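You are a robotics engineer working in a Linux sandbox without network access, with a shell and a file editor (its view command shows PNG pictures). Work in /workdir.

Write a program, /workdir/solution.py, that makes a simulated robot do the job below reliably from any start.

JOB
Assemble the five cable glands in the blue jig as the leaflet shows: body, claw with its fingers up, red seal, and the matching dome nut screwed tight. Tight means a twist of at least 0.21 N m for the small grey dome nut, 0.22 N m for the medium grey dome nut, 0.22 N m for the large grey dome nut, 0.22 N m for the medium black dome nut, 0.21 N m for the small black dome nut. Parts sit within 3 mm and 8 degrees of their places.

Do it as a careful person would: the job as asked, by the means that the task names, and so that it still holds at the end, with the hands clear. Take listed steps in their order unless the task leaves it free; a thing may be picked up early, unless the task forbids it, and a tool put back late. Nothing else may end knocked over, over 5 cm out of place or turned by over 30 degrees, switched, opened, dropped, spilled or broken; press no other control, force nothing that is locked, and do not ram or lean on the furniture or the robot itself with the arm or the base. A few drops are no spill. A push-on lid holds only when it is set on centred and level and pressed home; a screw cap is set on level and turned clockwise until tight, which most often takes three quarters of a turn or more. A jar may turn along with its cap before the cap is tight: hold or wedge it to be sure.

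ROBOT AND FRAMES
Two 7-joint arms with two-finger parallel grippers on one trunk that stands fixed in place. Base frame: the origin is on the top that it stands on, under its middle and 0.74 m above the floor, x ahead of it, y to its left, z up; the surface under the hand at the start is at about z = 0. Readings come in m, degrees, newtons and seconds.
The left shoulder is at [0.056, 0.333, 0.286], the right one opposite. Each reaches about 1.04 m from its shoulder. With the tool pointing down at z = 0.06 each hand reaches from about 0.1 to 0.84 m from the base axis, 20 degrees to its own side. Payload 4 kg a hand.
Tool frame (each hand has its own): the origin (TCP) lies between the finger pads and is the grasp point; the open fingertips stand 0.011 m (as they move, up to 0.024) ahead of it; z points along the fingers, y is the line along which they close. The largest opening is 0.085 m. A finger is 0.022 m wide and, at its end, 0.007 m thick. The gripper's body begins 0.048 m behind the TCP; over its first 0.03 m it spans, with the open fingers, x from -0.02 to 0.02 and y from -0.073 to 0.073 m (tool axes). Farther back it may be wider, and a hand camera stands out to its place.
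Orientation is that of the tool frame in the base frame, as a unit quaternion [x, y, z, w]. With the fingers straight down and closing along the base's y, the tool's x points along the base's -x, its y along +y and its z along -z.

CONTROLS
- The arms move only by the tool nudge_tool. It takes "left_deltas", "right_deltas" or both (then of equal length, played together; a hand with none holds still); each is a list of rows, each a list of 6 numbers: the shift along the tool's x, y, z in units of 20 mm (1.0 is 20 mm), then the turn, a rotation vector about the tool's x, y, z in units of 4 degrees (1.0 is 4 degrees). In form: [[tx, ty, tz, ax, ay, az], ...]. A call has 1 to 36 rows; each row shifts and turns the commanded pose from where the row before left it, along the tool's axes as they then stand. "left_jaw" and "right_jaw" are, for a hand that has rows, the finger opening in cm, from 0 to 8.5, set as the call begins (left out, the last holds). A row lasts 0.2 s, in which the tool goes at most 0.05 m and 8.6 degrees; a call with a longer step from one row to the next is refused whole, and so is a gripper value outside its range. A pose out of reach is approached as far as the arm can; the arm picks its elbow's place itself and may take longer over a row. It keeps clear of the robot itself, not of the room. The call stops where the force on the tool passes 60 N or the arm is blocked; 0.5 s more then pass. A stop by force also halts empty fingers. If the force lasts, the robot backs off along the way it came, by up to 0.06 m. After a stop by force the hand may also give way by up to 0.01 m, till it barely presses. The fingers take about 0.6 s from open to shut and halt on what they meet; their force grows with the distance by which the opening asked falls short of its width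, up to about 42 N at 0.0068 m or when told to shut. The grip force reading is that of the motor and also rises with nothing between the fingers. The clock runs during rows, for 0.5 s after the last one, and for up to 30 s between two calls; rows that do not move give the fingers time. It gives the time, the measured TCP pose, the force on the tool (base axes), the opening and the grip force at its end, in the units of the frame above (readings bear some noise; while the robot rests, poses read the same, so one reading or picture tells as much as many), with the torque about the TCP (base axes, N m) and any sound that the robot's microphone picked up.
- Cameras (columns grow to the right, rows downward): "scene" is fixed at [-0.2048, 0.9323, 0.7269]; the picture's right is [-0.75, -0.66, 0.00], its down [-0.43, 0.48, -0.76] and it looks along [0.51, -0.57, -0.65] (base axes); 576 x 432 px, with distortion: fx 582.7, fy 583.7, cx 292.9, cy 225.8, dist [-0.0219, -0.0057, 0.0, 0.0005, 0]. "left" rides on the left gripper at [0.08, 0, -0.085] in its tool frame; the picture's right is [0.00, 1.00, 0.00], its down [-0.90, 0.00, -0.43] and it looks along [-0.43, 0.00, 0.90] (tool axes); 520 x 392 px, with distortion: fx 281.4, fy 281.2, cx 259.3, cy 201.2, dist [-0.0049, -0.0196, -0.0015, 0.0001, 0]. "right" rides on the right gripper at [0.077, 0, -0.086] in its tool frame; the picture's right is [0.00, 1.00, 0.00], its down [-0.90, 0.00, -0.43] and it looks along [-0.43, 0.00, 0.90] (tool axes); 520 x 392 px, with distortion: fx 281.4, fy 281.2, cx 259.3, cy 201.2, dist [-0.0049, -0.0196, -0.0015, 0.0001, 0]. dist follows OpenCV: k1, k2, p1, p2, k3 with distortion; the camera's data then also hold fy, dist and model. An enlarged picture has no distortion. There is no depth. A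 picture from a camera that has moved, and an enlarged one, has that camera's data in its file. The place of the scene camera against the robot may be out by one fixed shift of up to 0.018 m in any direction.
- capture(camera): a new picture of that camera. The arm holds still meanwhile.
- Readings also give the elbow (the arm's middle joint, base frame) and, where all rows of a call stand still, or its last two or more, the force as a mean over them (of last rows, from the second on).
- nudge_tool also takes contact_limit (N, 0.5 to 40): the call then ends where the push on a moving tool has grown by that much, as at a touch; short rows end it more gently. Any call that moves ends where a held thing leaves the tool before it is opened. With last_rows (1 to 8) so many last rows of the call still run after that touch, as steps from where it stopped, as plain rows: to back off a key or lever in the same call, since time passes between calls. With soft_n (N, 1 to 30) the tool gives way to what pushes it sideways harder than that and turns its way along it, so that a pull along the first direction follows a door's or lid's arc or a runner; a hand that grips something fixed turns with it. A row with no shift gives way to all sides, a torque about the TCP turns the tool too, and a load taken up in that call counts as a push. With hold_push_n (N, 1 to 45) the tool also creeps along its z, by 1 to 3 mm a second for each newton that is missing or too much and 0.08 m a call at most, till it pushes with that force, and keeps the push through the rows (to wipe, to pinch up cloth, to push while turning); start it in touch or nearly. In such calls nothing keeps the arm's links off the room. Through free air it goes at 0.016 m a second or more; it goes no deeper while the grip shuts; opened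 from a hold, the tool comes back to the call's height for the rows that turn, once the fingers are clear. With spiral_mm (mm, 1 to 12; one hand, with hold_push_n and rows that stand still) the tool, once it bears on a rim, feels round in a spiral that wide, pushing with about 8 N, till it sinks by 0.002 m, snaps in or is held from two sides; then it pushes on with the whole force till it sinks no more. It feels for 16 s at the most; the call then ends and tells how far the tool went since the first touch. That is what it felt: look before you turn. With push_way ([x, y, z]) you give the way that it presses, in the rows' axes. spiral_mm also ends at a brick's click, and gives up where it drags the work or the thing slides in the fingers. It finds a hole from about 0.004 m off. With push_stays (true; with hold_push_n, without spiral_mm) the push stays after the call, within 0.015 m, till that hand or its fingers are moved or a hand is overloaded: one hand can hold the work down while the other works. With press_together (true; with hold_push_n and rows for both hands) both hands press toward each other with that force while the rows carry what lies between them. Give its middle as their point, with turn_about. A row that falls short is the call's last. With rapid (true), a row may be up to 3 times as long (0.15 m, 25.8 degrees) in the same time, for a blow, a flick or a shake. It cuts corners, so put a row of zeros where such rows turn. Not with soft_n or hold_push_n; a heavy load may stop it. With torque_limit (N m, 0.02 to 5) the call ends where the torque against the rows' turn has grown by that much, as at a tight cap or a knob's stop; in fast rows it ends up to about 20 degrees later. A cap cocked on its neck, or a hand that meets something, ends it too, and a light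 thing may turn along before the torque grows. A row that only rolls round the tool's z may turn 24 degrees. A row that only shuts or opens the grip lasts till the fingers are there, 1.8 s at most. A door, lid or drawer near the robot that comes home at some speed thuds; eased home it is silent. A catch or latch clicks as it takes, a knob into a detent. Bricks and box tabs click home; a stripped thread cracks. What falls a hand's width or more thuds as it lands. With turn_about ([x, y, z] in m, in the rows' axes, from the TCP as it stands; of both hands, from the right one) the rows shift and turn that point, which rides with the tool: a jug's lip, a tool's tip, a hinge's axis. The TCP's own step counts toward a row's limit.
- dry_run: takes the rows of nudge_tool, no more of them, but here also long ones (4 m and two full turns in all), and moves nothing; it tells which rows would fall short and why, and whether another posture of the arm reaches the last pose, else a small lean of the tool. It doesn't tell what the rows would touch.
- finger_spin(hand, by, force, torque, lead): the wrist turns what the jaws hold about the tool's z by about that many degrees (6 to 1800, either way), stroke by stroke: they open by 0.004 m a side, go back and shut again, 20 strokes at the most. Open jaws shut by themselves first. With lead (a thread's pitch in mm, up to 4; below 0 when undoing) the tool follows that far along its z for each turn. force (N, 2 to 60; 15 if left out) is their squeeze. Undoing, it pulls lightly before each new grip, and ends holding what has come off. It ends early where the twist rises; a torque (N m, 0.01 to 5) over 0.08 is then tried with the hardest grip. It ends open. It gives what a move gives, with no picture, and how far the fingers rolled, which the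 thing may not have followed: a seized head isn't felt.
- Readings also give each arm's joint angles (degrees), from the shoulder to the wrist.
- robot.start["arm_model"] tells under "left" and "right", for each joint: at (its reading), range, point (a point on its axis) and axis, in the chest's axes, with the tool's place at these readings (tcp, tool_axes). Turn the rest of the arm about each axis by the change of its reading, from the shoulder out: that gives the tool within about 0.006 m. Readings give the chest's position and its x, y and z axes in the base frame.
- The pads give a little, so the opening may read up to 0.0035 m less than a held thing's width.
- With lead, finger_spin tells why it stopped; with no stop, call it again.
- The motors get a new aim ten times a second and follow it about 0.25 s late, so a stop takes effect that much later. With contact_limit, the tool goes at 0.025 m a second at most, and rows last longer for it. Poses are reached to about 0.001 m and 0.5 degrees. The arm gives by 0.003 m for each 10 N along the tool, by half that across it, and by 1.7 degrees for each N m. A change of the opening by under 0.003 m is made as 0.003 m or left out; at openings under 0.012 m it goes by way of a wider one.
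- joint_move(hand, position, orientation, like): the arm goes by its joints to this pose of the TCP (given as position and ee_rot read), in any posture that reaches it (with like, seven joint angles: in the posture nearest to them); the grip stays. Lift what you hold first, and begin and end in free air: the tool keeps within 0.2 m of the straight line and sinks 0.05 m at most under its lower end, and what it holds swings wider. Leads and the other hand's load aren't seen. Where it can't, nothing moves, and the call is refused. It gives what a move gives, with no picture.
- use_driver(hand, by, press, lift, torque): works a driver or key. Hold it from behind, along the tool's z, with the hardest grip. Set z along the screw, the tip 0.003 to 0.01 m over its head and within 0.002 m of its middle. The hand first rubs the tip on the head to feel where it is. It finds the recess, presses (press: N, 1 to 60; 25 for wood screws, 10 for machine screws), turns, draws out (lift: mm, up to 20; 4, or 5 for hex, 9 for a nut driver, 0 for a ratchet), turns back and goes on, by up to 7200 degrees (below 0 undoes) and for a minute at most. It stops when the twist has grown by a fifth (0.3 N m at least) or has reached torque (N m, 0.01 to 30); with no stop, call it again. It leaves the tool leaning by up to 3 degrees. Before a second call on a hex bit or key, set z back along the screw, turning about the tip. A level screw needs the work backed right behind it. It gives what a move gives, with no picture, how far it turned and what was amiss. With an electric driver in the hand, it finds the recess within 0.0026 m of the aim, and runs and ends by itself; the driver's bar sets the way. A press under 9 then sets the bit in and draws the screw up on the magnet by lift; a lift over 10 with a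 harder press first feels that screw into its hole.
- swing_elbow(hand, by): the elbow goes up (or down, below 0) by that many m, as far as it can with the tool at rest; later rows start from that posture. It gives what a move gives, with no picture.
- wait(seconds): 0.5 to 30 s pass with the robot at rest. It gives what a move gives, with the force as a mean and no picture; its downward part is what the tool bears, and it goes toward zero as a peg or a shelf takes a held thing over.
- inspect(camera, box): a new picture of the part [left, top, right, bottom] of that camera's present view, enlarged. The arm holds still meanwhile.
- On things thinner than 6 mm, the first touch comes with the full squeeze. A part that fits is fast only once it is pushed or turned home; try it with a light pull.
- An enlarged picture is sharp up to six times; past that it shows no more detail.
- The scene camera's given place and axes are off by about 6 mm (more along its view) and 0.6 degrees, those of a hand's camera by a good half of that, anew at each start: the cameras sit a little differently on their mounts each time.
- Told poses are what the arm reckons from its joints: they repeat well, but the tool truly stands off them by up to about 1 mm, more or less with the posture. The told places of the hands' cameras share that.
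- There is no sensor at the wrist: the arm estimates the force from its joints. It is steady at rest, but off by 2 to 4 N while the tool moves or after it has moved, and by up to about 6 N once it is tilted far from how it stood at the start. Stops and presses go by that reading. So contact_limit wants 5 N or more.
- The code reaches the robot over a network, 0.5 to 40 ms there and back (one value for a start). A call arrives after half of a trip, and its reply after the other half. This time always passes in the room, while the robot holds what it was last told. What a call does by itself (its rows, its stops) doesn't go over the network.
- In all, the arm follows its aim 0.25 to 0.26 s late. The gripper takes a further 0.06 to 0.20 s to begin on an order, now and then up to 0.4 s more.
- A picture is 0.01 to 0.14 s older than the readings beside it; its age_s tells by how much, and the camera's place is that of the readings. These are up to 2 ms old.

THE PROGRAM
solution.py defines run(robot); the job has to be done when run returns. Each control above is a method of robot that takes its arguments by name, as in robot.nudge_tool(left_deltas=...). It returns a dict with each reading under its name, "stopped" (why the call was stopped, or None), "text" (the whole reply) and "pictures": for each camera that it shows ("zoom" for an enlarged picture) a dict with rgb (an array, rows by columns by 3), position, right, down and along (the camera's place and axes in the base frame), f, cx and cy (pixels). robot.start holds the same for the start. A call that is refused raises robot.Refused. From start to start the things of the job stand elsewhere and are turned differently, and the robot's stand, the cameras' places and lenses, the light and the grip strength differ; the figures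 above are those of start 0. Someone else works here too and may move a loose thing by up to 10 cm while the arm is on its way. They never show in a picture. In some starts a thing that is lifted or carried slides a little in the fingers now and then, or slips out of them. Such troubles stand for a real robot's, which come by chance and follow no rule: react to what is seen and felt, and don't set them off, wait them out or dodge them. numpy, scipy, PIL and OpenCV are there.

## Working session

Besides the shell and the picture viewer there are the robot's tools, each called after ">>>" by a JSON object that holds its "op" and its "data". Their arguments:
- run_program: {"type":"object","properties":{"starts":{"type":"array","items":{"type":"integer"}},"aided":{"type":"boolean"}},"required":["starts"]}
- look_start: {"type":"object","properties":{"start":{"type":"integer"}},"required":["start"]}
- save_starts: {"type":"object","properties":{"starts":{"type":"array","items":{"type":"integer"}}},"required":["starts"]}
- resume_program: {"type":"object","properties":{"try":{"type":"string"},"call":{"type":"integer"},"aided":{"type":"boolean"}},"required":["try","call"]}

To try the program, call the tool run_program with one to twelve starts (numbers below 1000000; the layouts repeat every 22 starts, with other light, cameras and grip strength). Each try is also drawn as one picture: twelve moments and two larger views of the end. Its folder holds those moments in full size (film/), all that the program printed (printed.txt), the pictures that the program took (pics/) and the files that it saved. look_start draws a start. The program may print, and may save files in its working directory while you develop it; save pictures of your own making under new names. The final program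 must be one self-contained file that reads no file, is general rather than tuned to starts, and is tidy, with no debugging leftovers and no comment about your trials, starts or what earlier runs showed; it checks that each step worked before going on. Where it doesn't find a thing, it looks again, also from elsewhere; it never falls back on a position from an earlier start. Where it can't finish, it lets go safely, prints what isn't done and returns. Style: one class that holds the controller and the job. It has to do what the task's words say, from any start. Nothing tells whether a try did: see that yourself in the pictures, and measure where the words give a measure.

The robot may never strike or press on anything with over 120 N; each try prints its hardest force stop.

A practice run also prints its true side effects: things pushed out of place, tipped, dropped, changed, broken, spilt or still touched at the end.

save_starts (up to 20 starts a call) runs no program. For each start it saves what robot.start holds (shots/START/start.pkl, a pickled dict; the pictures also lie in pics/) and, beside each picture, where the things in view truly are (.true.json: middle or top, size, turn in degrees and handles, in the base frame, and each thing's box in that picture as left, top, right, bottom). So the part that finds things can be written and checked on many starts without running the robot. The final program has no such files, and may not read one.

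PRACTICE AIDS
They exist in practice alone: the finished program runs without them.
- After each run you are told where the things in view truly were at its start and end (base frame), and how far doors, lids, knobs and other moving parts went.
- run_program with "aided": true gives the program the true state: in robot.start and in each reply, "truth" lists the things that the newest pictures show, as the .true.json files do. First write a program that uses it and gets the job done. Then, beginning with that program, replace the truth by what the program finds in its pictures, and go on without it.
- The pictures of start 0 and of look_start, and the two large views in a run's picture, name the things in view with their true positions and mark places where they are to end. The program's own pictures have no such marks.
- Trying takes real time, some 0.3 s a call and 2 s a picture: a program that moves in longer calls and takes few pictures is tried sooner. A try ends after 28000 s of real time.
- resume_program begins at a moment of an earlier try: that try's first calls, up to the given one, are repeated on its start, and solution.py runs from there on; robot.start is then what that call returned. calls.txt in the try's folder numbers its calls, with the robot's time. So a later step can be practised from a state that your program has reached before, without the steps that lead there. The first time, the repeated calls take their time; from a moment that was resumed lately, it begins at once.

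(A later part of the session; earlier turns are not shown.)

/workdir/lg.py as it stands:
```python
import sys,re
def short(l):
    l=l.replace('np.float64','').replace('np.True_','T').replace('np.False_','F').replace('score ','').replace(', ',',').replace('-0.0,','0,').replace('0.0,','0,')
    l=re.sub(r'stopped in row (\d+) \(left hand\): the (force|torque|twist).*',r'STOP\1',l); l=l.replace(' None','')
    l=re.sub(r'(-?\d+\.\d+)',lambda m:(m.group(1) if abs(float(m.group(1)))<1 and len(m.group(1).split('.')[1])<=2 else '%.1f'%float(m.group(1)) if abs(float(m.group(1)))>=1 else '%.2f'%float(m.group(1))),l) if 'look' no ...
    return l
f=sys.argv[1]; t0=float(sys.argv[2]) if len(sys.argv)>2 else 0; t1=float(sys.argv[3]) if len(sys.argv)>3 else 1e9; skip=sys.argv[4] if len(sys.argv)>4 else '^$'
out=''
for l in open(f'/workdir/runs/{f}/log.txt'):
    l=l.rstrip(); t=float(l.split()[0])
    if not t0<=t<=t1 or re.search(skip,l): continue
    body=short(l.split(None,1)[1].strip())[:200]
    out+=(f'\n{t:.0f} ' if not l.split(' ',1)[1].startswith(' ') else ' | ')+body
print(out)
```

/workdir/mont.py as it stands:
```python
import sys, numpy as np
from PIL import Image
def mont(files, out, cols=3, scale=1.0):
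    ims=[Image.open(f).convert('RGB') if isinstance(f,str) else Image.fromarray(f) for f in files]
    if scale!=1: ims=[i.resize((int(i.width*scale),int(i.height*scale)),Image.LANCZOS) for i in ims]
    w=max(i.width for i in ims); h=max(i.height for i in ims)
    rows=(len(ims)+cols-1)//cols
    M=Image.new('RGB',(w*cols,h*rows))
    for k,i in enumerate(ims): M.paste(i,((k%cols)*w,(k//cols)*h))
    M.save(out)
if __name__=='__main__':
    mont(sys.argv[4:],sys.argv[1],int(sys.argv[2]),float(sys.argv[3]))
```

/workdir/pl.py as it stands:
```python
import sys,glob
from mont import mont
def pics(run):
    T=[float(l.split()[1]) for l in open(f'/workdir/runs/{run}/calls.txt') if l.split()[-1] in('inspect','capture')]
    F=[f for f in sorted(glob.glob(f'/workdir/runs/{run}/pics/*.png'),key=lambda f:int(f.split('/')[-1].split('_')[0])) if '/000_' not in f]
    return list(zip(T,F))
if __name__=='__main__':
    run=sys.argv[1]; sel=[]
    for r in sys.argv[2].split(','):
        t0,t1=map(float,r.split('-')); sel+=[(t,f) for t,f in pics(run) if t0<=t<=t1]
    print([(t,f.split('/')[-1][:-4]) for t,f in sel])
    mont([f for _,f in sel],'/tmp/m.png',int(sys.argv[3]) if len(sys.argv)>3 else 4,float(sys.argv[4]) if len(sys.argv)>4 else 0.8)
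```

```bash
cd /workdir; for s in 9 11 13 15; do echo "== $s"; grep -c "STEP.*True$" runs/022_start$s/log.txt; grep -E "STEP.*False$|MISLAID|RECOVERED|TIGHT.*False|examine|pinned|rescue|set down|close" runs/022_start$s/log.txt | cut -c1-220; grep -c "TIGHT.*True$" runs/022_start$s/log.txt; done; ls runs/022_start11
```

```text
== 9
20
119   set down [0.409, 0.366, 0.046] tilt 0 lean -10 0.6
127 STEP body 1 True False
139   set down [0.407, 0.366, 0.042] tilt 0 lean -11 0.6
147 STEP body 1 True False
329   set down [0.398, 0.357, 0.035] tilt 0 lean -38 1.0
338   MISLAID seal 1 [0.404, 0.369, -0.001] None
338 STEP seal 1 False False
343 examine seal 1 [0.404, 0.369, 0.007] [([0.405, 0.366, 0.006], 5, 0.93), ([0.402, 0.369, 0.006], 13, 0.92), ([0.397, 0.364, 0.006], 27, 0.91)]
346   close [([0.403, 0.366, 0.001], 3, 0.9), ([0.396, 0.365, 0.002], 27, 0.88), ([0.407, 0.369, 0.024], 154, 0.71)]
351   close [([0.403, 0.366, 0.0], 1, 0.89), ([0.404, 0.37, 0.022], 156, 0.68), ([0.397, 0.367, 0.021], 151, 0.59)]
351   pinned [0.403, 0.366, 0.0] tilt 1 0.89 low 0.0
351 RECOVERED seal 1 [0.403, 0.366, 0.0]
429   set down [0.399, 0.358, 0.036] tilt 0 lean -30 0.8
440 STEP seal 0 True False
455   set down [0.404, 0.365, 0.039] tilt 0 lean 3 0.6
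457   set down [0.401, 0.365, 0.033] tilt 0 lean 0 0.3
465 STEP seal 0 True False
585 TIGHT 2 False True
693 TIGHT 1 False True
712   set down [0.133, 0.611, 0.029] tilt 0 lean -30 0.5
715   MISLAID nut 1 [0.131, 0.605, 0.064] stopped in row 10 (left hand): the held thing left the tool; the commanded pose is now the measured one
715 STEP nut 1 True False
718 examine nut 1 [0.132, 0.605, 0.077] [([0.253, 0.553, 0.017], 108, 0.78), ([0.241, 0.552, 0.01], 72, 0.74), ([0.109, 0.606, 0.001], 1, 0.74)]
724   close [([0.243, 0.55, 0.005], 72, 0.41), ([0.243, 0.561, 0.045], 108, 0.39), ([0.268, 0.58, 0.011], 90, 0.33)]
730   close [([0.281, 0.58, -0.01], 90, 0.42), ([0.268, 0.58, 0.014], 90, 0.38), ([0.243, 0.55, 0.007], 73, 0.36)]
730   pinned [0.281, 0.58, -0.01] tilt 90 0.42 low -34.3
737   close [([0.109, 0.604, -0.001], 4, 0.76), ([0.112, 0.612, 0.048], 162, 0.51), ([0.116, 0.602, 0.002], 32, 0.49)]
745   close [([0.109, 0.605, -0.0], 1, 0.76), ([0.117, 0.61, 0.008], 31, 0.43), ([0.108, 0.605, 0.025], 158, 0.39)]
745   pinned [0.109, 0.605, -0.0] tilt 1 0.76 low -0.5
745 RECOVERED nut 1 [0.109, 0.605, -0.0]
763   MISLAID nut 1 [0.23, 0.495, 0.064] stopped in row 11 (left hand): the held thing left the tool; the commanded pose is now the measured one
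763 STEP nut 1 True False
765 examine nut 1 [0.23, 0.495, 0.077] [([0.257, 0.474, 0.013], 86, 0.78), ([0.204, 0.526, 0.001], 1, 0.74), ([0.203, 0.526, 0.0], 3, 0.72)]
769   close [([0.257, 0.474, 0.012], 78, 0.49), ([0.242, 0.471, -0.012], 93, 0.42), ([0.259, 0.481, 0.044], 86, 0.4)]
778   close [([0.257, 0.474, 0.012], 78, 0.32), ([0.251, 0.473, -0.015], 70, 0.31), ([0.242, 0.471, -0.011], 94, 0.3)]
778   pinned [0.257, 0.474, 0.012] tilt 78 0.32 low -8.4
787   close [([0.204, 0.525, -0.001], 3, 0.77), ([0.203, 0.529, 0.037], 169, 0.46), ([0.213, 0.528, 0.05], 158, 0.4)]
795   close [([0.204, 0.525, -0.001], 1, 0.77), ([0.213, 0.526, 0.006], 25, 0.42), ([0.203, 0.529, 0.043], 170, 0.39)]
795   pinned [0.204, 0.525, -0.001] tilt 1 0.77 low -1.7
795 RECOVERED nut 1 [0.204, 0.525, -0.0]
1065 TIGHT 0 False True
5
== 11
18
135   set down [0.397, 0.26, 0.044] tilt 0 lean -30 1.2
149 STEP body 1 True False
204   set down [0.41, 0.231, 0.049] tilt 0 lean -7 0.6
213   MISLAID body 0 [0.404, 0.234, 0.001] None
213 STEP body 0 True False
215 examine body 0 [0.404, 0.234, 0.016] [([0.411, 0.23, 0.026], 171, 0.86), ([0.408, 0.231, -0.002], 6, 0.84), ([0.416, 0.233, 0.028], 13, 0.66)]
220   close [([0.411, 0.23, 0.023], 172, 0.83), ([0.41, 0.231, -0.0], 1, 0.8)]
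226   close [([0.41, 0.23, 0.0], 1, 0.78), ([0.411, 0.23, 0.025], 173, 0.69), ([0.41, 0.231, 0.024], 161, 0.47)]
226   pinned [0.41, 0.23, 0.0] tilt 1 0.78 low -0.1
226 RECOVERED body 0 [0.41, 0.23, 0.0]
299   set down [0.397, 0.259, 0.035] tilt 0 lean -30 0.8
306   set down [0.397, 0.259, 0.035] tilt 0 lean -30 0.3
307   set down [0.397, 0.259, 0.035] tilt 0 lean -30 0.3
314   MISLAID claw 1 [0.404, 0.266, -0.001] None
314 STEP claw 1 False False
319 examine claw 1 [0.404, 0.266, 0.008] [([0.405, 0.263, 0.021], 167, 0.82), ([0.401, 0.264, 0.004], 13, 0.81), ([0.344, 0.153, 0.041], 67, 0.67)]
323   close [([0.403, 0.263, 0.015], 170, 0.69), ([0.399, 0.264, -0.001], 13, 0.69), ([0.404, 0.263, 0.016], 162, 0.52)]
328   close [([0.404, 0.263, 0.018], 180, 0.78), ([0.404, 0.263, 0.001], 0, 0.77), ([0.406, 0.256, -0.009], 29, 0.39)]
328   pinned [0.404, 0.263, 0.0] tilt 0 0.78 low 0.4
328 RECOVERED claw 1 [0.404, 0.263, 0.0]
373   set down [0.397, 0.26, 0.034] tilt 0 lean -30 0.8
378   set down [0.397, 0.26, 0.034] tilt 0 lean -30 0.3
379   set down [0.397, 0.26, 0.034] tilt 0 lean -30 0.3
380   set down [0.397, 0.26, 0.034] tilt 0 lean -30 0.3
382   set down [0.397, 0.26, 0.034] tilt 0 lean -30 0.3
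389   MISLAID claw 1 [0.403, 0.265, 0.0] None
389 STEP claw 1 True False
394 examine claw 1 [0.403, 0.265, 0.009] [([0.404, 0.264, 0.021], 167, 0.79), ([0.4, 0.265, 0.004], 12, 0.79), ([0.4, 0.265, 0.003], 22, 0.69)]
397   close [([0.403, 0.264, 0.015], 165, 0.7), ([0.399, 0.265, -0.001], 15, 0.68), ([0.408, 0.264, 0.042], 160, 0.44)]
403   close [([0.404, 0.264, 0.019], 179, 0.78), ([0.404, 0.264, 0.001], 0, 0.76), ([0.401, 0.27, 0.012], 119, 0.3)]
403   pinned [0.404, 0.264, 0.001] tilt 1 0.78 low 0.4
403 RECOVERED claw 1 [0.404, 0.264, 0.0]
417   MISLAID claw 1 [0.364, 0.248, 0.056] stopped in row 5 (left hand): the held thing left the tool; the commanded pose is now the measured one
417 STEP claw 1 True False
419 examine claw 1 [0.364, 0.248, 0.065] [([0.403, 0.264, 0.021], 172, 0.83), ([0.401, 0.266, 0.004], 8, 0.8), ([0.408, 0.26, 0.052], 168, 0.68)]
423   close [([0.402, 0.264, 0.016], 173, 0.72), ([0.401, 0.266, -0.001], 7, 0.69), ([0.406, 0.262, 0.036], 166, 0.56)]
429   close [([0.403, 0.264, 0.019], 180, 0.76), ([0.403, 0.264, 0.001], 0, 0.76), ([0.405, 0.257, -0.009], 28, 0.41)]
429   pinned [0.403, 0.264, 0.001] tilt 0 0.76 low 0.7
429 RECOVERED claw 1 [0.403, 0.264, 0.0]
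464   set down [0.403, 0.265, 0.032] tilt 0 lean 0 0.7
473 STEP claw 0 False False
502   set down [0.402, 0.234, 0.031] tilt 0 lean -0 0.6
505   set down [0.402, 0.234, 0.031] tilt 0 lean -0 0.3
506   set down [0.399, 0.235, 0.027] tilt 0 lean -4 0.3
514   MISLAID claw 0 [0.402, 0.234, 0.006] None
514 STEP claw 0 True False
516 examine claw 0 [0.402, 0.234, 0.015] [([0.396, 0.236, 0.004], 13, 0.79), ([0.4, 0.235, 0.022], 166, 0.75), ([0.399, 0.235, 0.022], 168, 0.67)]
520   close [([0.398, 0.235, 0.017], 179, 0.75), ([0.394, 0.236, -0.001], 14, 0.67), ([0.417, 0.23, 0.009], 86, 0.64)]
525   close [([0.399, 0.235, 0.018], 179, 0.75), ([0.399, 0.235, 0.001], 0, 0.74), ([0.417, 0.23, 0.005], 87, 0.47)]
525   pinned [0.399, 0.235, 0.0] tilt 1 0.75 low 0.2
525 RECOVERED claw 0 [0.399, 0.235, 0.0]
574   MISLAID seal 1 [0.431, 0.057, 0.059] stopped in row 4 (left hand): the held thing left the tool; the commanded pose is now the measured one
574 STEP seal 1 False False
576 examine seal 1 [0.431, 0.057, 0.067] [([0.434, 0.056, 0.006], 6, 0.93), ([0.426, 0.055, 0.006], 23, 0.93), ([0.431, 0.053, 0.006], 8, 0.93)]
579   close [([0.432, 0.055, 0.001], 4, 0.91), ([0.427, 0.059, -0.0], 19, 0.89), ([0.437, 0.054, 0.026], 154, 0.8)]
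585   close [([0.432, 0.055, 0.001], 2, 0.9), ([0.435, 0.058, 0.023], 155, 0.7), ([0.427, 0.059, 0.022], 150, 0.61)]
585   pinned [0.432, 0.055, 0.001] tilt 2 0.90 low 0.5
585 RECOVERED seal 1 [0.432, 0.055, 0.0]
625   set down [0.41, 0.232, 0.037] tilt 0 lean -11 0.6
634 STEP seal 1 True False
663   MISLAID seal 0 [0.199, 0.141, 0.0] None
663 STEP seal 0 False False
666 examine seal 0 [0.199, 0.141, 0.008] [([0.199, 0.24, 0.006], 4, 0.85), ([0.205, 0.225, 0.052], 157, 0.82), ([0.203, 0.223, 0.051], 152, 0.81)]
669   close [([0.199, 0.242, 0.001], 3, 0.87), ([0.201, 0.236, 0.026], 151, 0.8), ([0.191, 0.244, 0.004], 29, 0.75)]
673   close [([0.198, 0.242, 0.0], 2, 0.87), ([0.201, 0.237, 0.026], 152, 0.63), ([0.201, 0.248, 0.024], 144, 0.4)]
673   pinned [0.198, 0.242, 0.0] tilt 2 0.87 low 0.1
673 RECOVERED seal 0 [0.198, 0.242, 0.0]
748 STEP seal 0 True False
750 STEP seal 0 True False
751 STEP seal 0 True False
752 STEP seal 0 True False
753 STEP seal 0 True False
754 STEP seal 0 True False
756 STEP seal 0 True False
757 STEP seal 0 True False
758 STEP seal 0 True False
759 STEP seal 0 True False
761 STEP seal 0 True False
762 STEP seal 0 True False
763 STEP seal 0 True False
764 STEP seal 0 True False
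766 STEP seal 0 True False
767 STEP seal 0 True False
768 STEP seal 0 True False
769 STEP seal 0 True False
770 STEP seal 0 True False
771 STEP seal 0 True False
941 TIGHT 2 False True
957   set down [0.408, 0.262, 0.029] tilt 0 lean -11 0.6
966 STEP nut 1 False False
1134 TIGHT 1 False True
1350 TIGHT 0 False True
4
== 13
20
151   set down [0.351, 0.503, 0.037] tilt 0 lean 1 0.6
159   MISLAID body 0 [0.353, 0.505, 0.004] None
159 STEP body 0 False False
162 examine body 0 [0.353, 0.505, 0.019] [([0.351, 0.503, -0.003], 1, 0.88), ([0.347, 0.495, -0.003], 17, 0.77), ([0.353, 0.505, 0.027], 171, 0.73)]
167   close [([0.351, 0.503, 0.0], 0, 0.86), ([0.352, 0.504, 0.026], 176, 0.74)]
174   close [([0.351, 0.503, 0.0], 0, 0.84), ([0.352, 0.504, 0.026], 177, 0.66), ([0.346, 0.506, 0.024], 150, 0.47)]
174   pinned [0.351, 0.503, 0.0] tilt 0 0.84 low 0.2
174 RECOVERED body 0 [0.351, 0.503, 0.0]
299   set down [0.021, 0.632, 0.035] tilt 0 lean -30 0.6
309 STEP claw 0 False False
399   set down [0.351, 0.504, 0.034] tilt 0 lean -3 0.4
402   set down [0.355, 0.508, 0.034] tilt 0 lean -13 0.3
411 STEP seal 1 False False
438   set down [0.113, 0.634, 0.035] tilt 0 lean -38 0.6
448 STEP seal 1 True False
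479   set down [0.351, 0.274, 0.035] tilt 0 lean -38 0.8
486   set down [0.352, 0.269, 0.033] tilt 0 lean -42 0.3
494   MISLAID seal 0 [0.352, 0.269, 0.003] None
494 STEP seal 0 False False
498 examine seal 0 [0.352, 0.269, 0.011] [([0.356, 0.26, 0.006], 6, 0.94), ([0.352, 0.26, 0.006], 11, 0.94), ([0.347, 0.26, 0.006], 28, 0.93)]
502   close [([0.357, 0.26, 0.006], 7, 0.93), ([0.347, 0.26, 0.004], 27, 0.93), ([0.356, 0.263, 0.028], 164, 0.82)]
507   close [([0.354, 0.26, 0.001], 1, 0.93), ([0.348, 0.26, 0.0], 21, 0.76), ([0.355, 0.263, 0.027], 166, 0.68)]
507   pinned [0.354, 0.26, 0.001] tilt 1 0.93 low 0.8
507 RECOVERED seal 0 [0.354, 0.26, 0.0]
531   set down [0.113, 0.627, 0.034] tilt 0 lean -12 0.5
533   set down [0.113, 0.627, 0.034] tilt 0 lean -12 0.3
535   set down [0.113, 0.627, 0.034] tilt 0 lean -12 0.3
536   set down [0.113, 0.623, 0.028] tilt 0 lean -16 0.3
538   set down [0.113, 0.623, 0.028] tilt 0 lean -16 0.3
546   MISLAID seal 0 [0.112, 0.626, 0.007] None
546 STEP seal 0 False False
548 examine seal 0 [0.112, 0.626, 0.015] [([0.112, 0.617, 0.006], 4, 0.94), ([0.107, 0.61, 0.007], 28, 0.93), ([0.115, 0.614, 0.006], 17, 0.93)]
552   close [([0.112, 0.616, 0.003], 3, 0.94), ([0.108, 0.611, 0.003], 24, 0.92), ([0.114, 0.619, 0.026], 158, 0.83)]
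557   close [([0.112, 0.615, 0.001], 1, 0.92), ([0.114, 0.619, 0.028], 159, 0.69), ([0.108, 0.616, 0.027], 166, 0.63)]
557   pinned [0.112, 0.615, 0.001] tilt 1 0.92 low 0.8
557 RECOVERED seal 0 [0.112, 0.615, 0.0]
575   set down [0.143, 0.685, 0.033] tilt 0 lean 0 0.5
577   set down [0.143, 0.685, 0.033] tilt 0 lean 0 0.3
579   set down [0.143, 0.685, 0.033] tilt 0 lean 0 0.3
580   set down [0.143, 0.685, 0.033] tilt 0 lean 0 0.3
582   set down [0.143, 0.685, 0.033] tilt 0 lean 0 0.3
589   MISLAID seal 0 [0.142, 0.685, 0.0] None
589 STEP seal 0 False False
592 examine seal 0 [0.142, 0.685, 0.008] [([0.146, 0.687, 0.006], 10, 0.94), ([0.138, 0.684, 0.006], 23, 0.93), ([0.143, 0.684, 0.006], 11, 0.93)]
595   close [([0.146, 0.687, 0.004], 9, 0.92), ([0.139, 0.682, 0.007], 26, 0.9), ([0.146, 0.69, 0.025], 158, 0.82)]
600   close [([0.144, 0.686, 0.001], 1, 0.91), ([0.139, 0.681, 0.006], 27, 0.69), ([0.146, 0.69, 0.028], 159, 0.68)]
600   pinned [0.144, 0.686, 0.001] tilt 1 0.91 low 0.4
600 RECOVERED seal 0 [0.144, 0.686, 0.0]
635   set down [0.361, 0.262, 0.041] tilt 0 lean -10 0.5
637   MISLAID seal 0 [0.317, 0.274, 0.06] stopped in row 5 (left hand): the held thing left the tool; the commanded pose is now the measured one
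637 STEP seal 0 True False
639 examine seal 0 [0.317, 0.274, 0.068] [([0.346, 0.326, 0.021], 177, 0.83), ([0.346, 0.326, 0.022], 172, 0.81), ([0.349, 0.319, 0.052], 169, 0.69)]
643   close [([0.345, 0.327, 0.015], 177, 0.8), ([0.349, 0.327, -0.013], 13, 0.65), ([0.346, 0.331, -0.003], 22, 0.55)]
648   close [([0.345, 0.327, 0.016], 178, 0.77), ([0.347, 0.326, -0.013], 7, 0.51), ([0.346, 0.331, -0.002], 22, 0.43)]
648   pinned [0.345, 0.327, 0.016] tilt 178 0.77 low -0.1
648   rescue ('4.25', np.float64(0.0198), 0.034, 158, [-0.002, 0.0, 0.014])
662   MISLAID seal 0 [0.345, 0.327, 0.016] None
664 examine seal 0 [0.345, 0.327, 0.008] [([0.346, 0.328, 0.022], 177, 0.82), ([0.346, 0.328, 0.022], 177, 0.81), ([0.352, 0.327, 0.052], 170, 0.72)]
668   close [([0.345, 0.328, 0.013], 177, 0.86), ([0.351, 0.325, -0.002], 15, 0.71), ([0.351, 0.328, 0.015], 155, 0.65)]
672   close [([0.345, 0.328, 0.017], 176, 0.8), ([0.35, 0.325, -0.007], 13, 0.57), ([0.352, 0.328, 0.016], 155, 0.49)]
672   pinned [0.345, 0.328, 0.017] tilt 176 0.80 low -0.2
672   rescue ('5.09', np.float64(0.0128), 0.034, 156, [-0.002, -0.0, 0.017])
684   set down [0.365, 0.699, 0.022] tilt -90 lean 66 1.9
699   MISLAID seal 0 [0.379, 0.688, 0.013] None
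702 examine seal 0 [0.385, 0.683, 0.013] [([0.374, 0.69, 0.012], 76, 0.8), ([0.384, 0.681, 0.053], 174, 0.65), ([0.248, 0.642, 0.006], 11, 0.64)]
705   close [([0.373, 0.691, 0.006], 75, 0.79), ([0.377, 0.689, 0.019], 141, 0.6), ([0.38, 0.68, 0.007], 24, 0.47)]
712   close [([0.374, 0.691, 0.007], 75, 0.74), ([0.376, 0.689, 0.013], 143, 0.55), ([0.382, 0.691, 0.008], 135, 0.36)]
712   pinned [0.374, 0.691, 0.007] tilt 75 0.74 low 0.0
712   rescue ('1.33', np.float64(0.0199), 0.034, 65, [-0.012, -0.0, 0.024])
725   set down [0.374, 0.699, 0.022] tilt 0 lean 65 0.8
736   MISLAID seal 0 [0.384, 0.683, 0.0] None
740 examine seal 0 [0.384, 0.683, 0.008] [([0.386, 0.685, 0.006], 8, 0.93), ([0.382, 0.685, 0.006], 12, 0.92), ([0.378, 0.685, 0.006], 28, 0.92)]
743   close [([0.385, 0.685, 0.001], 6, 0.93), ([0.378, 0.683, 0.003], 26, 0.9), ([0.389, 0.684, 0.026], 158, 0.81)]
750   close [([0.385, 0.685, 0.001], 3, 0.89), ([0.378, 0.684, 0.001], 23, 0.72), ([0.386, 0.688, 0.023], 159, 0.66)]
750   pinned [0.385, 0.685, 0.001] tilt 3 0.89 low 1.0
750 RECOVERED seal 0 [0.385, 0.685, 0.0]
788   set down [0.35, 0.445, 0.032] tilt 0 lean -19 0.5
790   MISLAID nut 2 [0.351, 0.445, 0.06] stopped in row 6 (left hand): the held thing left the tool; the commanded pose is now the measured one
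790 STEP nut 2 False False
792 examine nut 2 [0.351, 0.445, 0.073] [([0.384, 0.501, 0.001], 0, 0.9), ([0.384, 0.501, 0.001], 1, 0.88), ([0.384, 0.502, -0.0], 3, 0.84)]
798   close [([0.384, 0.501, 0.0], 0, 0.9), ([0.386, 0.499, 0.047], 172, 0.55)]
804   close [([0.384, 0.501, -0.0], 0, 0.88), ([0.386, 0.499, 0.047], 173, 0.42), ([0.38, 0.506, 0.033], 148, 0.3)]
804   pinned [0.384, 0.501, -0.0] tilt 0 0.88 low -0.4
804 RECOVERED nut 2 [0.384, 0.501, -0.0]
969 TIGHT 2 False True
1079 TIGHT 1 False True
1352 TIGHT 0 False True
5
== 15
20
292   set down [0.163, 0.622, 0.035] tilt 0 lean -30 0.7
303 STEP seal 2 False False
408   set down [0.405, 0.189, 0.036] tilt 0 lean -30 0.8
418 STEP seal 0 True False
548 TIGHT 2 False True
666 TIGHT 1 False True
903 TIGHT 0 False True
5
calls.txt
film
film.png
log.txt
pics
printed.txt
solution.py
views.pkl
```

```bash
cd /workdir && python3 lg.py 022_start11 195 230 | cut -c1-900; python3 lg.py 022_start11 285 520 | cut -c1-1200;  python3 lg.py 022_start11 735 753 | cut -c1-500
```

```text
 | hover 0.69 [-0.33,0.28] | lower left -0.6 [0.12,-0.64] [-1.5,-0.3,2.9] | grip -0.3 18.9 0.69 [-0.18,-0.35] | carry 0 1 17 gap 0.01 | track 0.54 9.4 [-6.7,0,5.7] [0.03,-5.1,0.11] w -0.3 | set down [0.41,0.231,0.049] tilt 0 lean -7 0.6 | carry 0 1 7 gap 0.01 | track 0.47 0.9 [-0.38,0,0.68] [-0.07,-0.14,-0.60] w -0.3 | lower left -0.3 [-0.58,0.28] [-0.1,0.8,0.2] | track 0.53 3.4 [2.6,0,-2.0] [0.03,1.5,0.29] w -0.3 | MISLAID body 0 [0.40,0.23,0.00]
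213 STEP body 0 True False
215 examine body 0 [0.40,0.23,0.02] [([0.41,0.23,0.03],171,0.86),([0.41,0.23,-0.00],6,0.84),([0.42,0.23,0.03],13,0.66)] | close [([0.41,0.23,0.02],172,0.83),([0.41,0.23,-0.0],1,0.8)] | close [([0.41,0.23,0.0],1,0.78),([0.41,0.23,0.03],173,0.69),([0.41,0.23,0.02],161,0.47)] | pinned [0.41,0.23,0.0] tilt 1 0.78 low -0.1
226 RECOVERED body 0 [0.41,0.23,0.0]

285 look claw 1 [0.167,0.379] claw1:0.75 slant 8 | refine claw 0.76 [-0.04,-0.14] | plan ('10.2',0.01,False,-30) | hover 0.67 [-0.52,-0.07] | lower left 0.7 [0.13,-0.06] [-1.6,-0.6,0.9] | grip -0.5 19.4 0.62 [-1.0,0.56] | set down [0.397,0.259,0.035] tilt 0 lean -30 0.8 | carry 0 1 24 gap 0.02 | track 0.35 0.2 [0.05,0,0.17] [0,0.08,-0.0] w -0.5 | set down [0.397,0.259,0.035] tilt 0 lean -30 0.3 | carry 0 1 1 gap 0.06 | track 0.35 0.2 [0.10,0,0.16] [0,0.12,-0.0] w -0.5 | set down [0.397,0.259,0.035] tilt 0 lean -30 0.3 | carry 0 1 1 gap 0.06 | track 0.41 1.8 [-0.73,0,1.6] [0,-0.15,-0.0] w -0.5 | lower left 0.5 [0.64,0.49] [-0.8,0.4,1.4] | track 0.35 0.4 [-0.11,0,-0.25] [0,-0.35,0.0] w -0.5 | MISLAID claw 1 [0.40,0.27,-0.00]
314 STEP claw 1 False False
319 examine claw 1 [0.40,0.27,0.01] [([0.41,0.26,0.02],167,0.82),([0.40,0.26,0.00],13,0.81),([0.34,0.15,0.04],67,0.67)] | close [([0.40,0.26,0.01],170,0.69),([0.40,0.26,-0.00],13,0.69),([0.40,0.26,0.02],162,0.52)] | close [([0.40,0.26,0.02],180,0.78),([0.40,0.26,0.00],0,0.77),([0.41,0.26,-0.01],29,0.39)] | pinned [0.40,0.26,0.0] tilt 0 0.78 low 0.4
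328 RECOVERED claw 1 [0.40,0.26,0.0]
334 look claw 1 [0.404,0.263] claw1:0.78 slant 2 | refine claw 0.78 [0.13,0.17] | plan ('0.37',0.01,T,-12) | hover 0.70 [-0.63,0.03] | lower left -0.8 [-0.14,-0.10] [-2.8,1.5,2.5] | grip -1.1 19.2 0.64 [-1.3,0.35] | carry 0 1 7 gap 0.02 | track 0.62 0.9 | aside 20 | refine body 0.72 [0.43,0.06] | lower left -0.5 [0.28,-0.48] [-0.1,1.6,2.6] | track 0.79 0.2 | seated claw 1 0.57 [-0.91,0.51] tilt 0.1 0.57
349 STEP claw 1 False True
358 look claw 1 [0.153,0.259] claw1:0.76 slant 8 | refine claw 0.79 [-0.25,0.14] | plan ('10.2',0.01,False,-30) | hover 0.65 [-0.63,0.07] | lower left -0.0 [0.10,-0.26] [-2.5,0.3,3.4] | grip -1.4 19.8 0.54 [-1.8,0.48] | set down [0.397,0.26,0.034] tilt 0 lean -30 0.8 | carry 0 1 15 gap 0.01 | track 0.40 0.2 [-0.09,0,0.13] [0,-0.23,-0.0] w -1.4 | set down [0.397,0.26,0.034] tilt 0 lean -30 0.3 | carry 0 1 1 gap 0.06 | track 0.40 0.2 [-0.12,0,0.11] [0,-0.28,-0.0] w -1.4 | set down [0.397,0.26,0.034] tilt 0 lean -30 0.3 | carry 0 1 1 gap 0.06 | track 0.39 0.3 [-0.09,0,0.20] [0,-0.28,-0.0] w -1.4 | set down [0.397,0.26,0.034] tilt 0 lean -30 0.3 | carry 0 1 1 gap 0.06 | track 0.39 0.3 [-0.10,0,0.19] [0,-0.28,-0.0] w -1.4 | set down [0.397,0.26,0.034] tilt 0 lean -30 0.3 | carry 0 1 1 gap 0.06 | track 0.39 0.3 [-0.10,0,0.19] [0,-0.29,0.0] w -1.4 | lower left 0.7 [0.60,0.27] [-1.2,0.9,7.2] | track 0.37 0.3 [-0.19,0,0.17] [0,-0.17,0.0] w -1.4 | MISLAID claw 1 [0.40,0.27,0.0]
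389 STEP claw 1 True False
394 examine claw 1 [0.40,0.27,0.01] [([0.40,0.26,0.02],167,0.79),([0.4,0.27,0.00],12,0.79),([0.4,0.27,0.00],22,0.69)] | close [([0.40,0.26,0.01],165,0.7),([0.40,0.27,-0.00],15,0.68),([0.41,0.26,0.04],160,0.44)] | close [([0.40,0.26,0.02],179,0.78),([0.40,0.26,0.00],0,0.76),([0.40,0.27,0.01],119,0.3)] | pinned [0.40,0.26,0.00] tilt 1 0.78 low 0.4
403 RECOVERED claw 1 [0.40,0.26,0.0]
408 look claw 1 [0.404,0.264] claw1:0.80 slant 2 | refine claw 0.81 [-0.05,0.22] | plan ('0.01',0.01,T,0) | hover 0.74 [-0.71,-0.10] | lower left -0.7 [0.52,0.22] [0.2,0.7,0.7] | grip -0.5 19.3 0.70 [-0.85,0.75] | carry 0 1 5 gap 0.02 | MISLAID claw 1 [0.36,0.25,0.06] stopped in row 5 (left hand): the held thing left the tool; the commanded pose is now the measured one
417 STEP claw 1 True False
419 examine claw 1 [0.36,0.25,0.07] [([0.40,0.26,0.02],172,0.83),([0.40,0.27,0.00],8,0.8),([0.41,0.26,0.05],168,0.68)] | close [([0.40,0.26,0.02],173,0.72),([0.40,0.27,-0.00],7,0.69),([0.41,0.26,0.04],166,0.56)] | close [([0.40,0.26,0.02],180,0.76),([0.40,0.26,0.00],0,0.76),([0.41,0.26,-0.01],28,0.41)] | pinned [0.40,0.26,0.00] tilt 0 0.76 low 0.7
429 RECOVERED claw 1 [0.40,0.26,0.0]
434 look claw 1 [0.403,0.264] claw1:0.79 slant 2 | refine claw 0.80 [-0.05,-0.10] | plan ('0.01',0.01,T,0) | hover 0.74 [-0.77,-0.01] | lower left -0.7 [-0.22,-0.37] [-2.3,0.4,0.1] | grip -0.5 18.6 0.70 [-1.3,0.78] | carry 0 1 5 gap 0.02 | track 0.69 0.5 | aside 18 | refine body 0.71 [-0.33,-0.05] | lower left -0.2 [0.25,0.37] [-1.2,-0.8,1.7] | track 0.62 0.2 | seated claw 1 0.70 [-0.78,-0.96] tilt 0.2 0.70
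449 STEP claw 1 True True
452 look claw 0 [0.42,0.411] claw0:0.84 nut1b:0.76 slant 2 | refine claw 0.85 [0.16,-0.21] | plan ('0.15',0.01,T,0) | hover 0.67 [-0.60,0.13] | lower left -0.7 [0.07,-0.16] [-1.4,1.6,2.3] | grip -0.5 19.0 0.56 [-1.1,0.83] | carry 0 1 9 gap 0.02 | track 0.31 0.2 [-0.10,0,-0.17] [0,-0.18,-0.0] w -0.5 | set down [0.403,0.265,0.032] tilt 0 lean 0 0.7 | carry 0 1 8 gap 0.02 | track 0.59 0.3 | lower left 0.2 [0.59,-0.16] [-1.3,2.7,2.2] STOP15 | track 0.43 0.8 [0.11,0,-0.74] [0,0.14,0.0] w -0.5
473 STEP claw 0 False False
474 look claw 0 [0.403,0.264] claw0:0.82 slant 1 | refine claw 0.86 [-0.27,0.10] | plan ('0.03',0.01,T,0) | hover 0.68 [-0.72,0.06] | lower left -0.9 [0.25,0.09] [-0.9,1.0,0.6] | grip -0.5 19.4 0.59 [-1.1,0.49] | carry 0 1 8 gap 0.02 | track 0.66 0.7 | aside 18 | refine body 0.79 [-0.36,-0.08] | lower left -0.2 [0.01,-0.14] [-0.9,0.4,0.7] | track 0.67 0.2 | seated claw 0 0.56 [-0.97,0.01] tilt 1.0 0.61
489 STEP claw 0 False True
491 look claw 0 [0.243,0.58] claw0:0.69 slant 11 | refine claw 0.74 [-0.21,0.38] | plan ('0.01',0.01,T,0) | hover 0.68 [-0.45,0.13] | lower left -0.9 [0.05,-0.23] [-1.8,3.1,2.5] | grip -0.8 19.3 0.53 [-0.84,-0.07] | carry 0 1 16 gap 0.01 | track 0.29 2.0 [0.26,0,-2.0] [0,0.15,-0.0] w -0.8 | set down [0.402,0.234,0.031] tilt 0 lean -0 0.6 | carry 0 1 6 gap 0.01 | track 0.40 7.7 [4.2,0,-5.7] [0,3.9,0.0] w -0.8 | set down [0.402,0.234,0.031] tilt 0 lean -0 0.3 | carry 0 1 1 gap 0.06 | track 0.42 8.1 [4.6,0,-6.1] [0,3.8,-0.0] w -0.8 | set down [0.399,0.235,0.027] tilt 0 lean -4 0.3 | carry 0 1 1 gap 0.06 | track 0.44 0.1 [-0.08,0,0.01] [0,-0.27,0.0] w -0.8 | lower left 5.3 [0.12,-0.34] [-2.2,1.6,2.3] STOP15 | track 0.38 0.4 [-0.25,0,0.19] [0,-0.49,-0.0] w -0.8 | MISLAID claw 0 [0.40,0.23,0.01]
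514 STEP claw 0 True False
516 examine claw 0 [0.40,0.23,0.01] [([0.40,0.24,0.00],13,0.79),([0.4,0.23,0.02],166,0.75),([0.40,0.23,0.02],168,0.67)] | close [([0.40,0.23,0.02],179,0.75),([0.39,0.24,-0.00],14,0.67),([0.42,0.23,0.01],86,0.64)]

739 survey nut0(0.38,0.48):0.86 nut0b(0.35,0.33):0.72 nut1b(0.44,0.35):0.76 nut1(0.42,-0.03):0.90 nut2(0.42,0.13):0.91 seal0(0.07,0.04):0.93
739 furniture [[[0.18,-0.61,-1.0],[0.38,-0.36,0.27]],[[0.2,-0.61,-1.0],[0.4,-0.4,0.27]],[[0.21,-0.56,-1.0],[0.41,-0.39,0.27]],[[0.21,-0.21,-1.0],[0.41,0.23,0.27]]] [(array([ 0.28,-0.09]),0.07)]
748 look seal 0 [0.068,0.042] seal0:0.93 slant 2 | refine seal 0.96 [-0.07,0.43] | plan
748 STEP seal 0 True False
750 look seal 0 [0.069,0.042] seal0:0.92 slant 2 | refine seal 0.95 [0.18,-0.17] | plan
750 STEP seal 0 True False
751 look seal 0 [0.069,0.042] seal0:0.91 slant 2 | refine seal 0.94 [-0.25,0.28] | plan
751 STEP seal 0 True False
752 look seal 0 [0.069,0.042] seal0:0.91 slant 2 | refine seal 0.95 [-0.24,0.27] | plan
752 STEP seal 0 True False
753 look seal 0 [0.069,0.042] seal0:0.91 slant 2 | refine seal 0.95 [-0.25,0.28] | plan
753 STEP seal 0 True False
```

View /workdir/runs/022_start11/film.png

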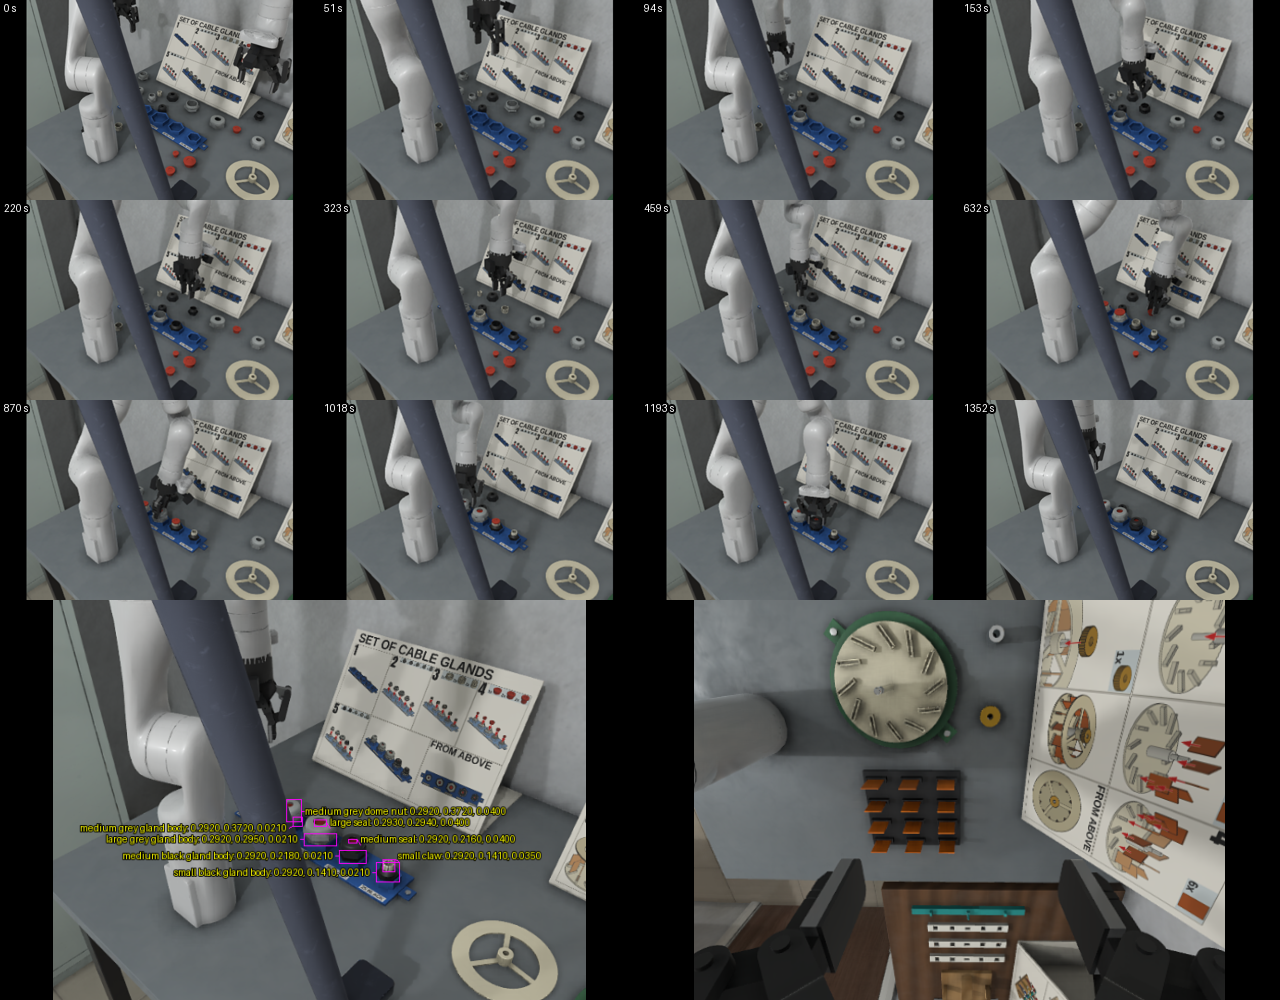

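```bash
cd /workdir && grep -h "survey" runs/022_start11/log.txt | head -3 | tr ' ' '\n' | grep -E "seal0|^[0-9]" ; grep -h "survey" runs/021_start11/log.txt | head -1 | tr ' ' '\n' | grep -E "seal0|^[0-9]"; grep -E "look seal 0" runs/021_start11/log.txt | head -4; sed -n 1,60p mock.py; python3 pl.py 022_start11 748-749,293-314 4 0.7
```

```text
70
seal0(0.200,0.142):0.94
739
seal0(0.068,0.042):0.93
70
seal0(0.200,0.141):0.93
783 look seal 0 [0.2, 0.142] seal1:0.93 seal0:0.92 slant 11
806 look seal 0 [0.352, 0.034] seal0:0.93 slant 2
825 look seal 0 [0.192, 0.055] seal0:0.89 slant 11
849 look seal 0 [0.068, 0.042] seal0:0.93 slant 2
"""Kinematic stand-in for the robot with vision replaced by the truth; only for catching logic errors."""
import sys, json, glob, time, os, traceback
import numpy as np
from types import SimpleNamespace as NS
from scipy.spatial.transform import Rotation as Rot
import dev
S={}; exec(compile(open('/workdir/solution.py').read(),'/workdir/solution.py','exec'),S); globals().update({k:v for k,v in S.items() if not k.startswith('__')})
JIG=json.load(open('/workdir/jigs.json'))
def layout(s):
    J=np.r_[JIG[str(s)],0]; P=[NS(kind=t.kind,size=t.size,black=t.black,centre=np.r_[t.xy,0],turn=yawed(t.yaw)) for t in dev.truth(s)]
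    if os.path.exists(f'/workdir/layouts/{s}.json'):
        P=[NS(kind=k,size=z,black=b,centre=np.r_[x,y,0],turn=yawed(a)) for k,z,b,x,y,a in json.load(open(f'/workdir/layouts/{s}.json'))]
    rng=np.random.default_rng(s)
    for kind in HEIGHT:
        need=[(z,b and kind in HEXAGONAL) for z,b,_ in POCKETS]
        for p in P:
            if p.kind==kind: need.remove((p.size,p.black))
        for z,b in need:
            while True:
                c=J+[rng.uniform(-0.25,0.16),rng.uniform(-0.28,0.28),0]
                if (abs(c-J)[0]>0.08 or abs(c-J)[1]>0.24) and all(np.linalg.norm(c-p.centre)>0.06 for p in P) and robot_gap(c[None])[0]>0.04: break
            P.append(NS(kind=kind,size=z,black=b,centre=c,turn=yawed(rng.uniform(0,60))))
    return J,P
class Robot:
    class Refused(Exception): pass
    def __init__(s,start):
        s.J,s.parts=layout(start); s.p=np.array([0.2067,0.7817,0.306]); s.R=facing(180); s.w=0.085; s.t=0; s.held=None; s.calls=0; s.pics=0; s.nut=None; s.start={}
    def reply(s,stopped=None):
        s.calls+=1
        q,c=joints_for(s.p[None],s.R[None])
        return {'t':s.t,'left_position':s.p.tolist(),'left_ee_rot':Rot.from_matrix(s.R).as_quat().tolist(),'left_grip_width':s.w,'left_gripper_force':20,'left_joint angles':q[0].tolist(),'stopped':stopped,'left_contact_force':[0,0,0],'left_ft_torque':[0,0,0],'text':''}
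    def wait(s,seconds): s.t+=seconds; return s.reply()
    def pic(s):
        s.pics+=1; s.t+=0.3
        return dict(rgb=np.zeros((392,520,3),'u1')[:392,:520],position=s.p+s.R@[0.08,0,-0.085],right=s.R[:,1],down=s.R@[-0.903,0,-0.43],along=s.R@[-0.43,0,0.903],f=281.4,cx=259.3,cy=201.2)
    def capture(s,camera): return {'pictures':{'left':s.pic()}}
    def inspect(s,camera,box):
        assert 0<=box[0]<box[2]<=520 and 0<=box[1]<box[3]<=392, box
        p=s.pic(); k=520/(box[2]-box[0]); p.update(f=281.4*k,cx=(259.3-box[0])*k,cy=(201.2-box[1])*k); return {'pictures':{'zoom':p}}
    def sync(s):
        if s.held: s.held.centre,s.held.turn=s.p+s.R@s.g[0],s.R@s.g[1]
    def joint_move(s,hand,position,orientation,like):
        s.t+=2.5
        if hand=='left': s.p,s.R=np.array(position),Rot.from_quat(orientation).as_matrix(); s.sync(); assert np.isfinite(joints_for(s.p[None],s.R[None])[1][0]),'unreachable'
        return s.reply()
    def nudge_tool(s,left_deltas,left_jaw=None,contact_limit=None,torque_limit=None,hold_push_n=None):
        assert 1<=len(left_deltas)<=36; s.t+=0.5
        if left_jaw is not None:
            w=left_jaw/100; assert 0<=w<=0.085; s.t+=0.6
            if w>s.w:
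                if s.held:
                    p=s.held; on=abs(p.centre-s.J)[0]<0.01 and abs(p.centre-s.J)[1]<0.17
                    p.centre=p.centre*[1,1,0]+UP*(SEAT[p.kind] if on else 0)
                s.held=None; s.w=w
            else:
                tip=s.p+s.R[:,2]*0.02; near=[p for p in s.parts if np.linalg.norm(p.centre+UP*(TIP[p.kind]+0.004)-tip)<0.016 and w<grip_width(p)]
                if near:
                    s.held=p=max(near,key=grip_width); s.w=grip_width(p); s.g=s.R.T@(p.centre-s.p),s.R.T@p.turn
                else: s.w=w
        for r in np.array(left_deltas):
[(748.2, '564_zoom'), (295.1, '232_zoom'), (299.4, '235_zoom'), (306.1, '238_zoom'), (307.3, '240_zoom'), (308.6, '242_zoom'), (312.3, '244_zoom')]
```

View /tmp/m.png

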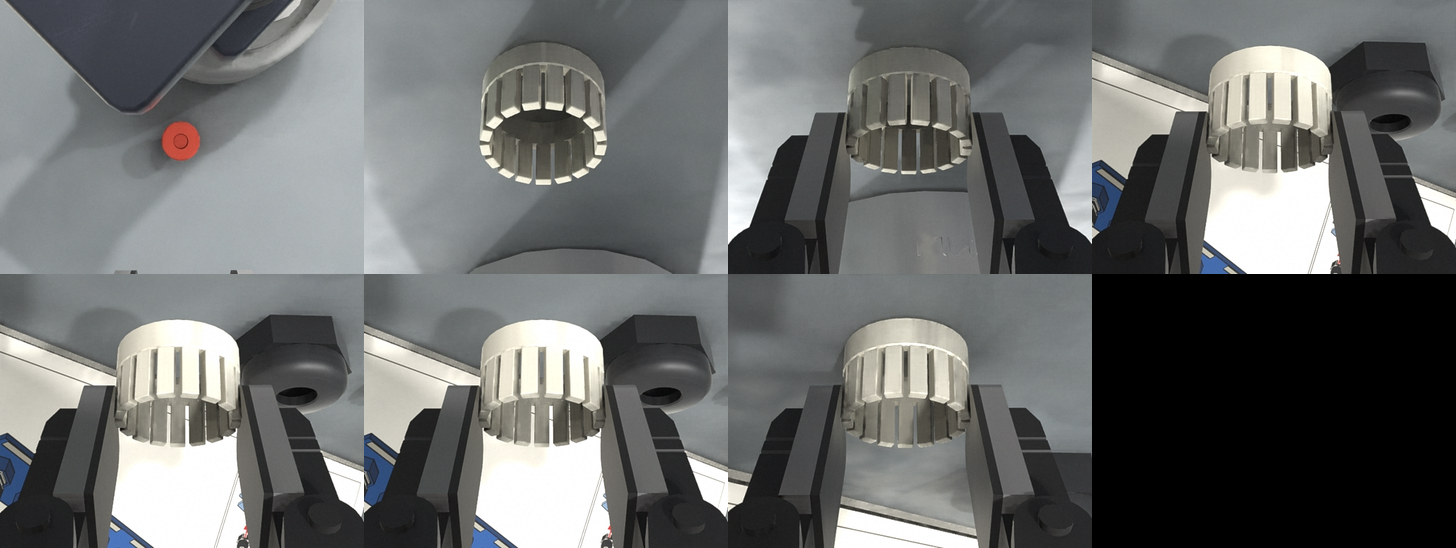

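```bash
cd /workdir && cat dev.py | head -60; cat pairs.py; cat e14.py | head -50; python3 lg.py 021_start11 845 900 | cut -c1-700; ls layouts 2>/dev/null
```

```text
import glob, json, re, os, sys
import numpy as np
from PIL import Image
open('/tmp/all_src.py','w').write(''.join(open(f).read() for f in sorted(glob.glob('/workdir/src/[a-f]_*.py')))); exec(compile(open('/tmp/all_src.py').read(), '/tmp/all_src.py', 'exec'))
def loadpic(f):
    p=json.load(open(f.replace('.png','.json'))); p['rgb']=np.array(Image.open(f).convert('RGB')); return p
def truth(s):
    out=[]
    for f in glob.glob(f'/workdir/shots/{s%22}/pics/*.true.json'):
        for t in json.load(open(f))['things']:
            n=t['name']
            if not any(k in n for k in ('gland body','claw','seal','dome nut')): continue
            kind='body' if 'body' in n else 'claw' if 'claw' in n else 'seal' if 'seal' in n else 'nut'
            c=np.array(t['centre'][:2])
            if any(np.linalg.norm(c-o.xy)<0.005 for o in out): continue
            out.append(SimpleNamespace(kind=kind,size=['small','medium','large'].index(n.split()[0]),black='black' in n,xy=c,yaw=t['yaw']))
    return out
def overlay(view, pts, s=2, gain=1.0):
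    im=cv2.resize(np.clip(view.rgb*gain,0,255).astype('u1'),None,fx=s,fy=s,interpolation=cv2.INTER_CUBIC)
    cols=[(0,255,0),(255,255,0),(0,255,255),(255,0,255),(255,128,0)]
    for i,C in enumerate(pts):
        for u in (project(view,C)+0.5)*s-0.5:
            if np.all(np.abs(u)<5000): cv2.circle(im,(int(round(u[0])),int(round(u[1]))),1,cols[i%5],-1)
    return im
def model_points(view,kind,size,c,turn,step=0.001):
    return c+contour(kind,size,turn.T@(view.eye-c),step)[0]@turn.T
from mont import mont
import re,sys,json
from pl import pics
def tagged(run):
    """log lines with their picture"""
    P=pics(run); k=0; out=[]; prev=''
    for l in open(f'/workdir/runs/{run}/log.txt'):
        w=l.split(); t=float(w[0]); f=None
        if w[1] in('hover','grip','track','seated') or w[1]=='refine' and prev!='look' or w[1]=='look' and 'slant' in l:
            while k<len(P) and P[k][0]<t-0.55: k+=1
            if k<len(P): f=P[k][1]; k+=1
        prev=w[1]; out.append((t,w[1],l.rstrip(),f))
    return out
def pairs(run):
    out=[]; low=False
    for t,w,l,f in tagged(run):
        if w=='look': kind,size=l.split()[2],int(l.split()[3])
        if w=='grip': last=f
        if w=='track': out.append((kind,size,t,last,f,prev=='lower',l))
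        prev=w
    return out
from e9 import *
from pl import pics
import collections
rows=[]
for run in sys.argv[2:]:
    s=int(run.split('start')[1]); T=truth(s); err=calib(run)
    P=[(t,f) for t,f in pics(run) if 'zoom' in f and t>34]; P=[(t,f) for t,f in P if json.load(open(f.replace('.png','.json')))['f']<760 and json.load(open(f.replace('.png','.json')))['position'][2]>0.17]
    for t,f in P[:9]+P[9:50:2]:
        v=make_view(loadpic(f),err)
        for kind,size,c in circle_candidates(v):
            if kind!='claw': continue
            pts,tan=quick_contour(kind,size,c,np.eye(3),v.eye); px,n=edge_normals(v,pts,tan)
            if not in_picture(v,px).all(): continue
            sc=edge_response(v,px,n).mean()
            if sc<0.4: continue
            near=min(T,key=lambda o:np.linalg.norm(o.xy-c[:2])); lab=f'{near.kind}{near.size}' if np.linalg.norm(near.xy-c[:2])<0.006 else '?'
            ring=c+circle(RING[size]-0.0015,0.018,2*np.pi*(RING[size]-0.0015)/128.5)[0]
            g=np.log(sample(v.rgb,project(v,ring)).mean(1)+8); A=np.abs(np.fft.rfft(g))*2/len(g)
            rows.append((s,size,lab,np.linalg.norm(v.eye-c),sc,A,f,c))
pickle.dump(rows,open(sys.argv[1],'wb'))

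849 look seal 0 [0.068,0.042] seal0:0.93 slant 2 | refine seal 0.96 [-0.17,0.35] yaw 0.0 | plan
849 FAILED seal 0 True
853 look nut 2 [0.423,0.129] nut2:0.89 slant 2 | refine nut 0.97 [0.32,0.26] yaw -0.1 | plan ('0.38',0.01,T,-12) | hover 0.78 [-0.84,0.1] | lower left -0.8 [-0.07,-0.09] [-1.1,0.6,1.3] | grip 0.1 24.4 0.67 [-1.2,0.49] | carry 0 1 9 gap 0.01 | track 0.79 0.3 | aside 1 15 | refine body 0.79 [0.69,0.12] yaw -0.5 | lower left -0.8 [0.00,0.20] [-1.8,0.3,1.9] | track 0.61 0.3 | seated nut 2 0.81 [-1.1,0.33] tilt 0.3 0.82 | stroke ((3.2),-12,(45.0),120) | lower left -0.5 [-0.39,0.08] [-0.9,-1.4,1.1] | turn 120 w 0.1 z -0.5 [-0.65,0.59] [-1.9,2.7,4.8] 0.13 [12,27,-13,138,34,28,19] | turn 239 w 0.1 z -1.4 [-0.30,0.08] [-3.3,3.2,5.1] 0.04 [12,28,-12,137,33,28,20]
```

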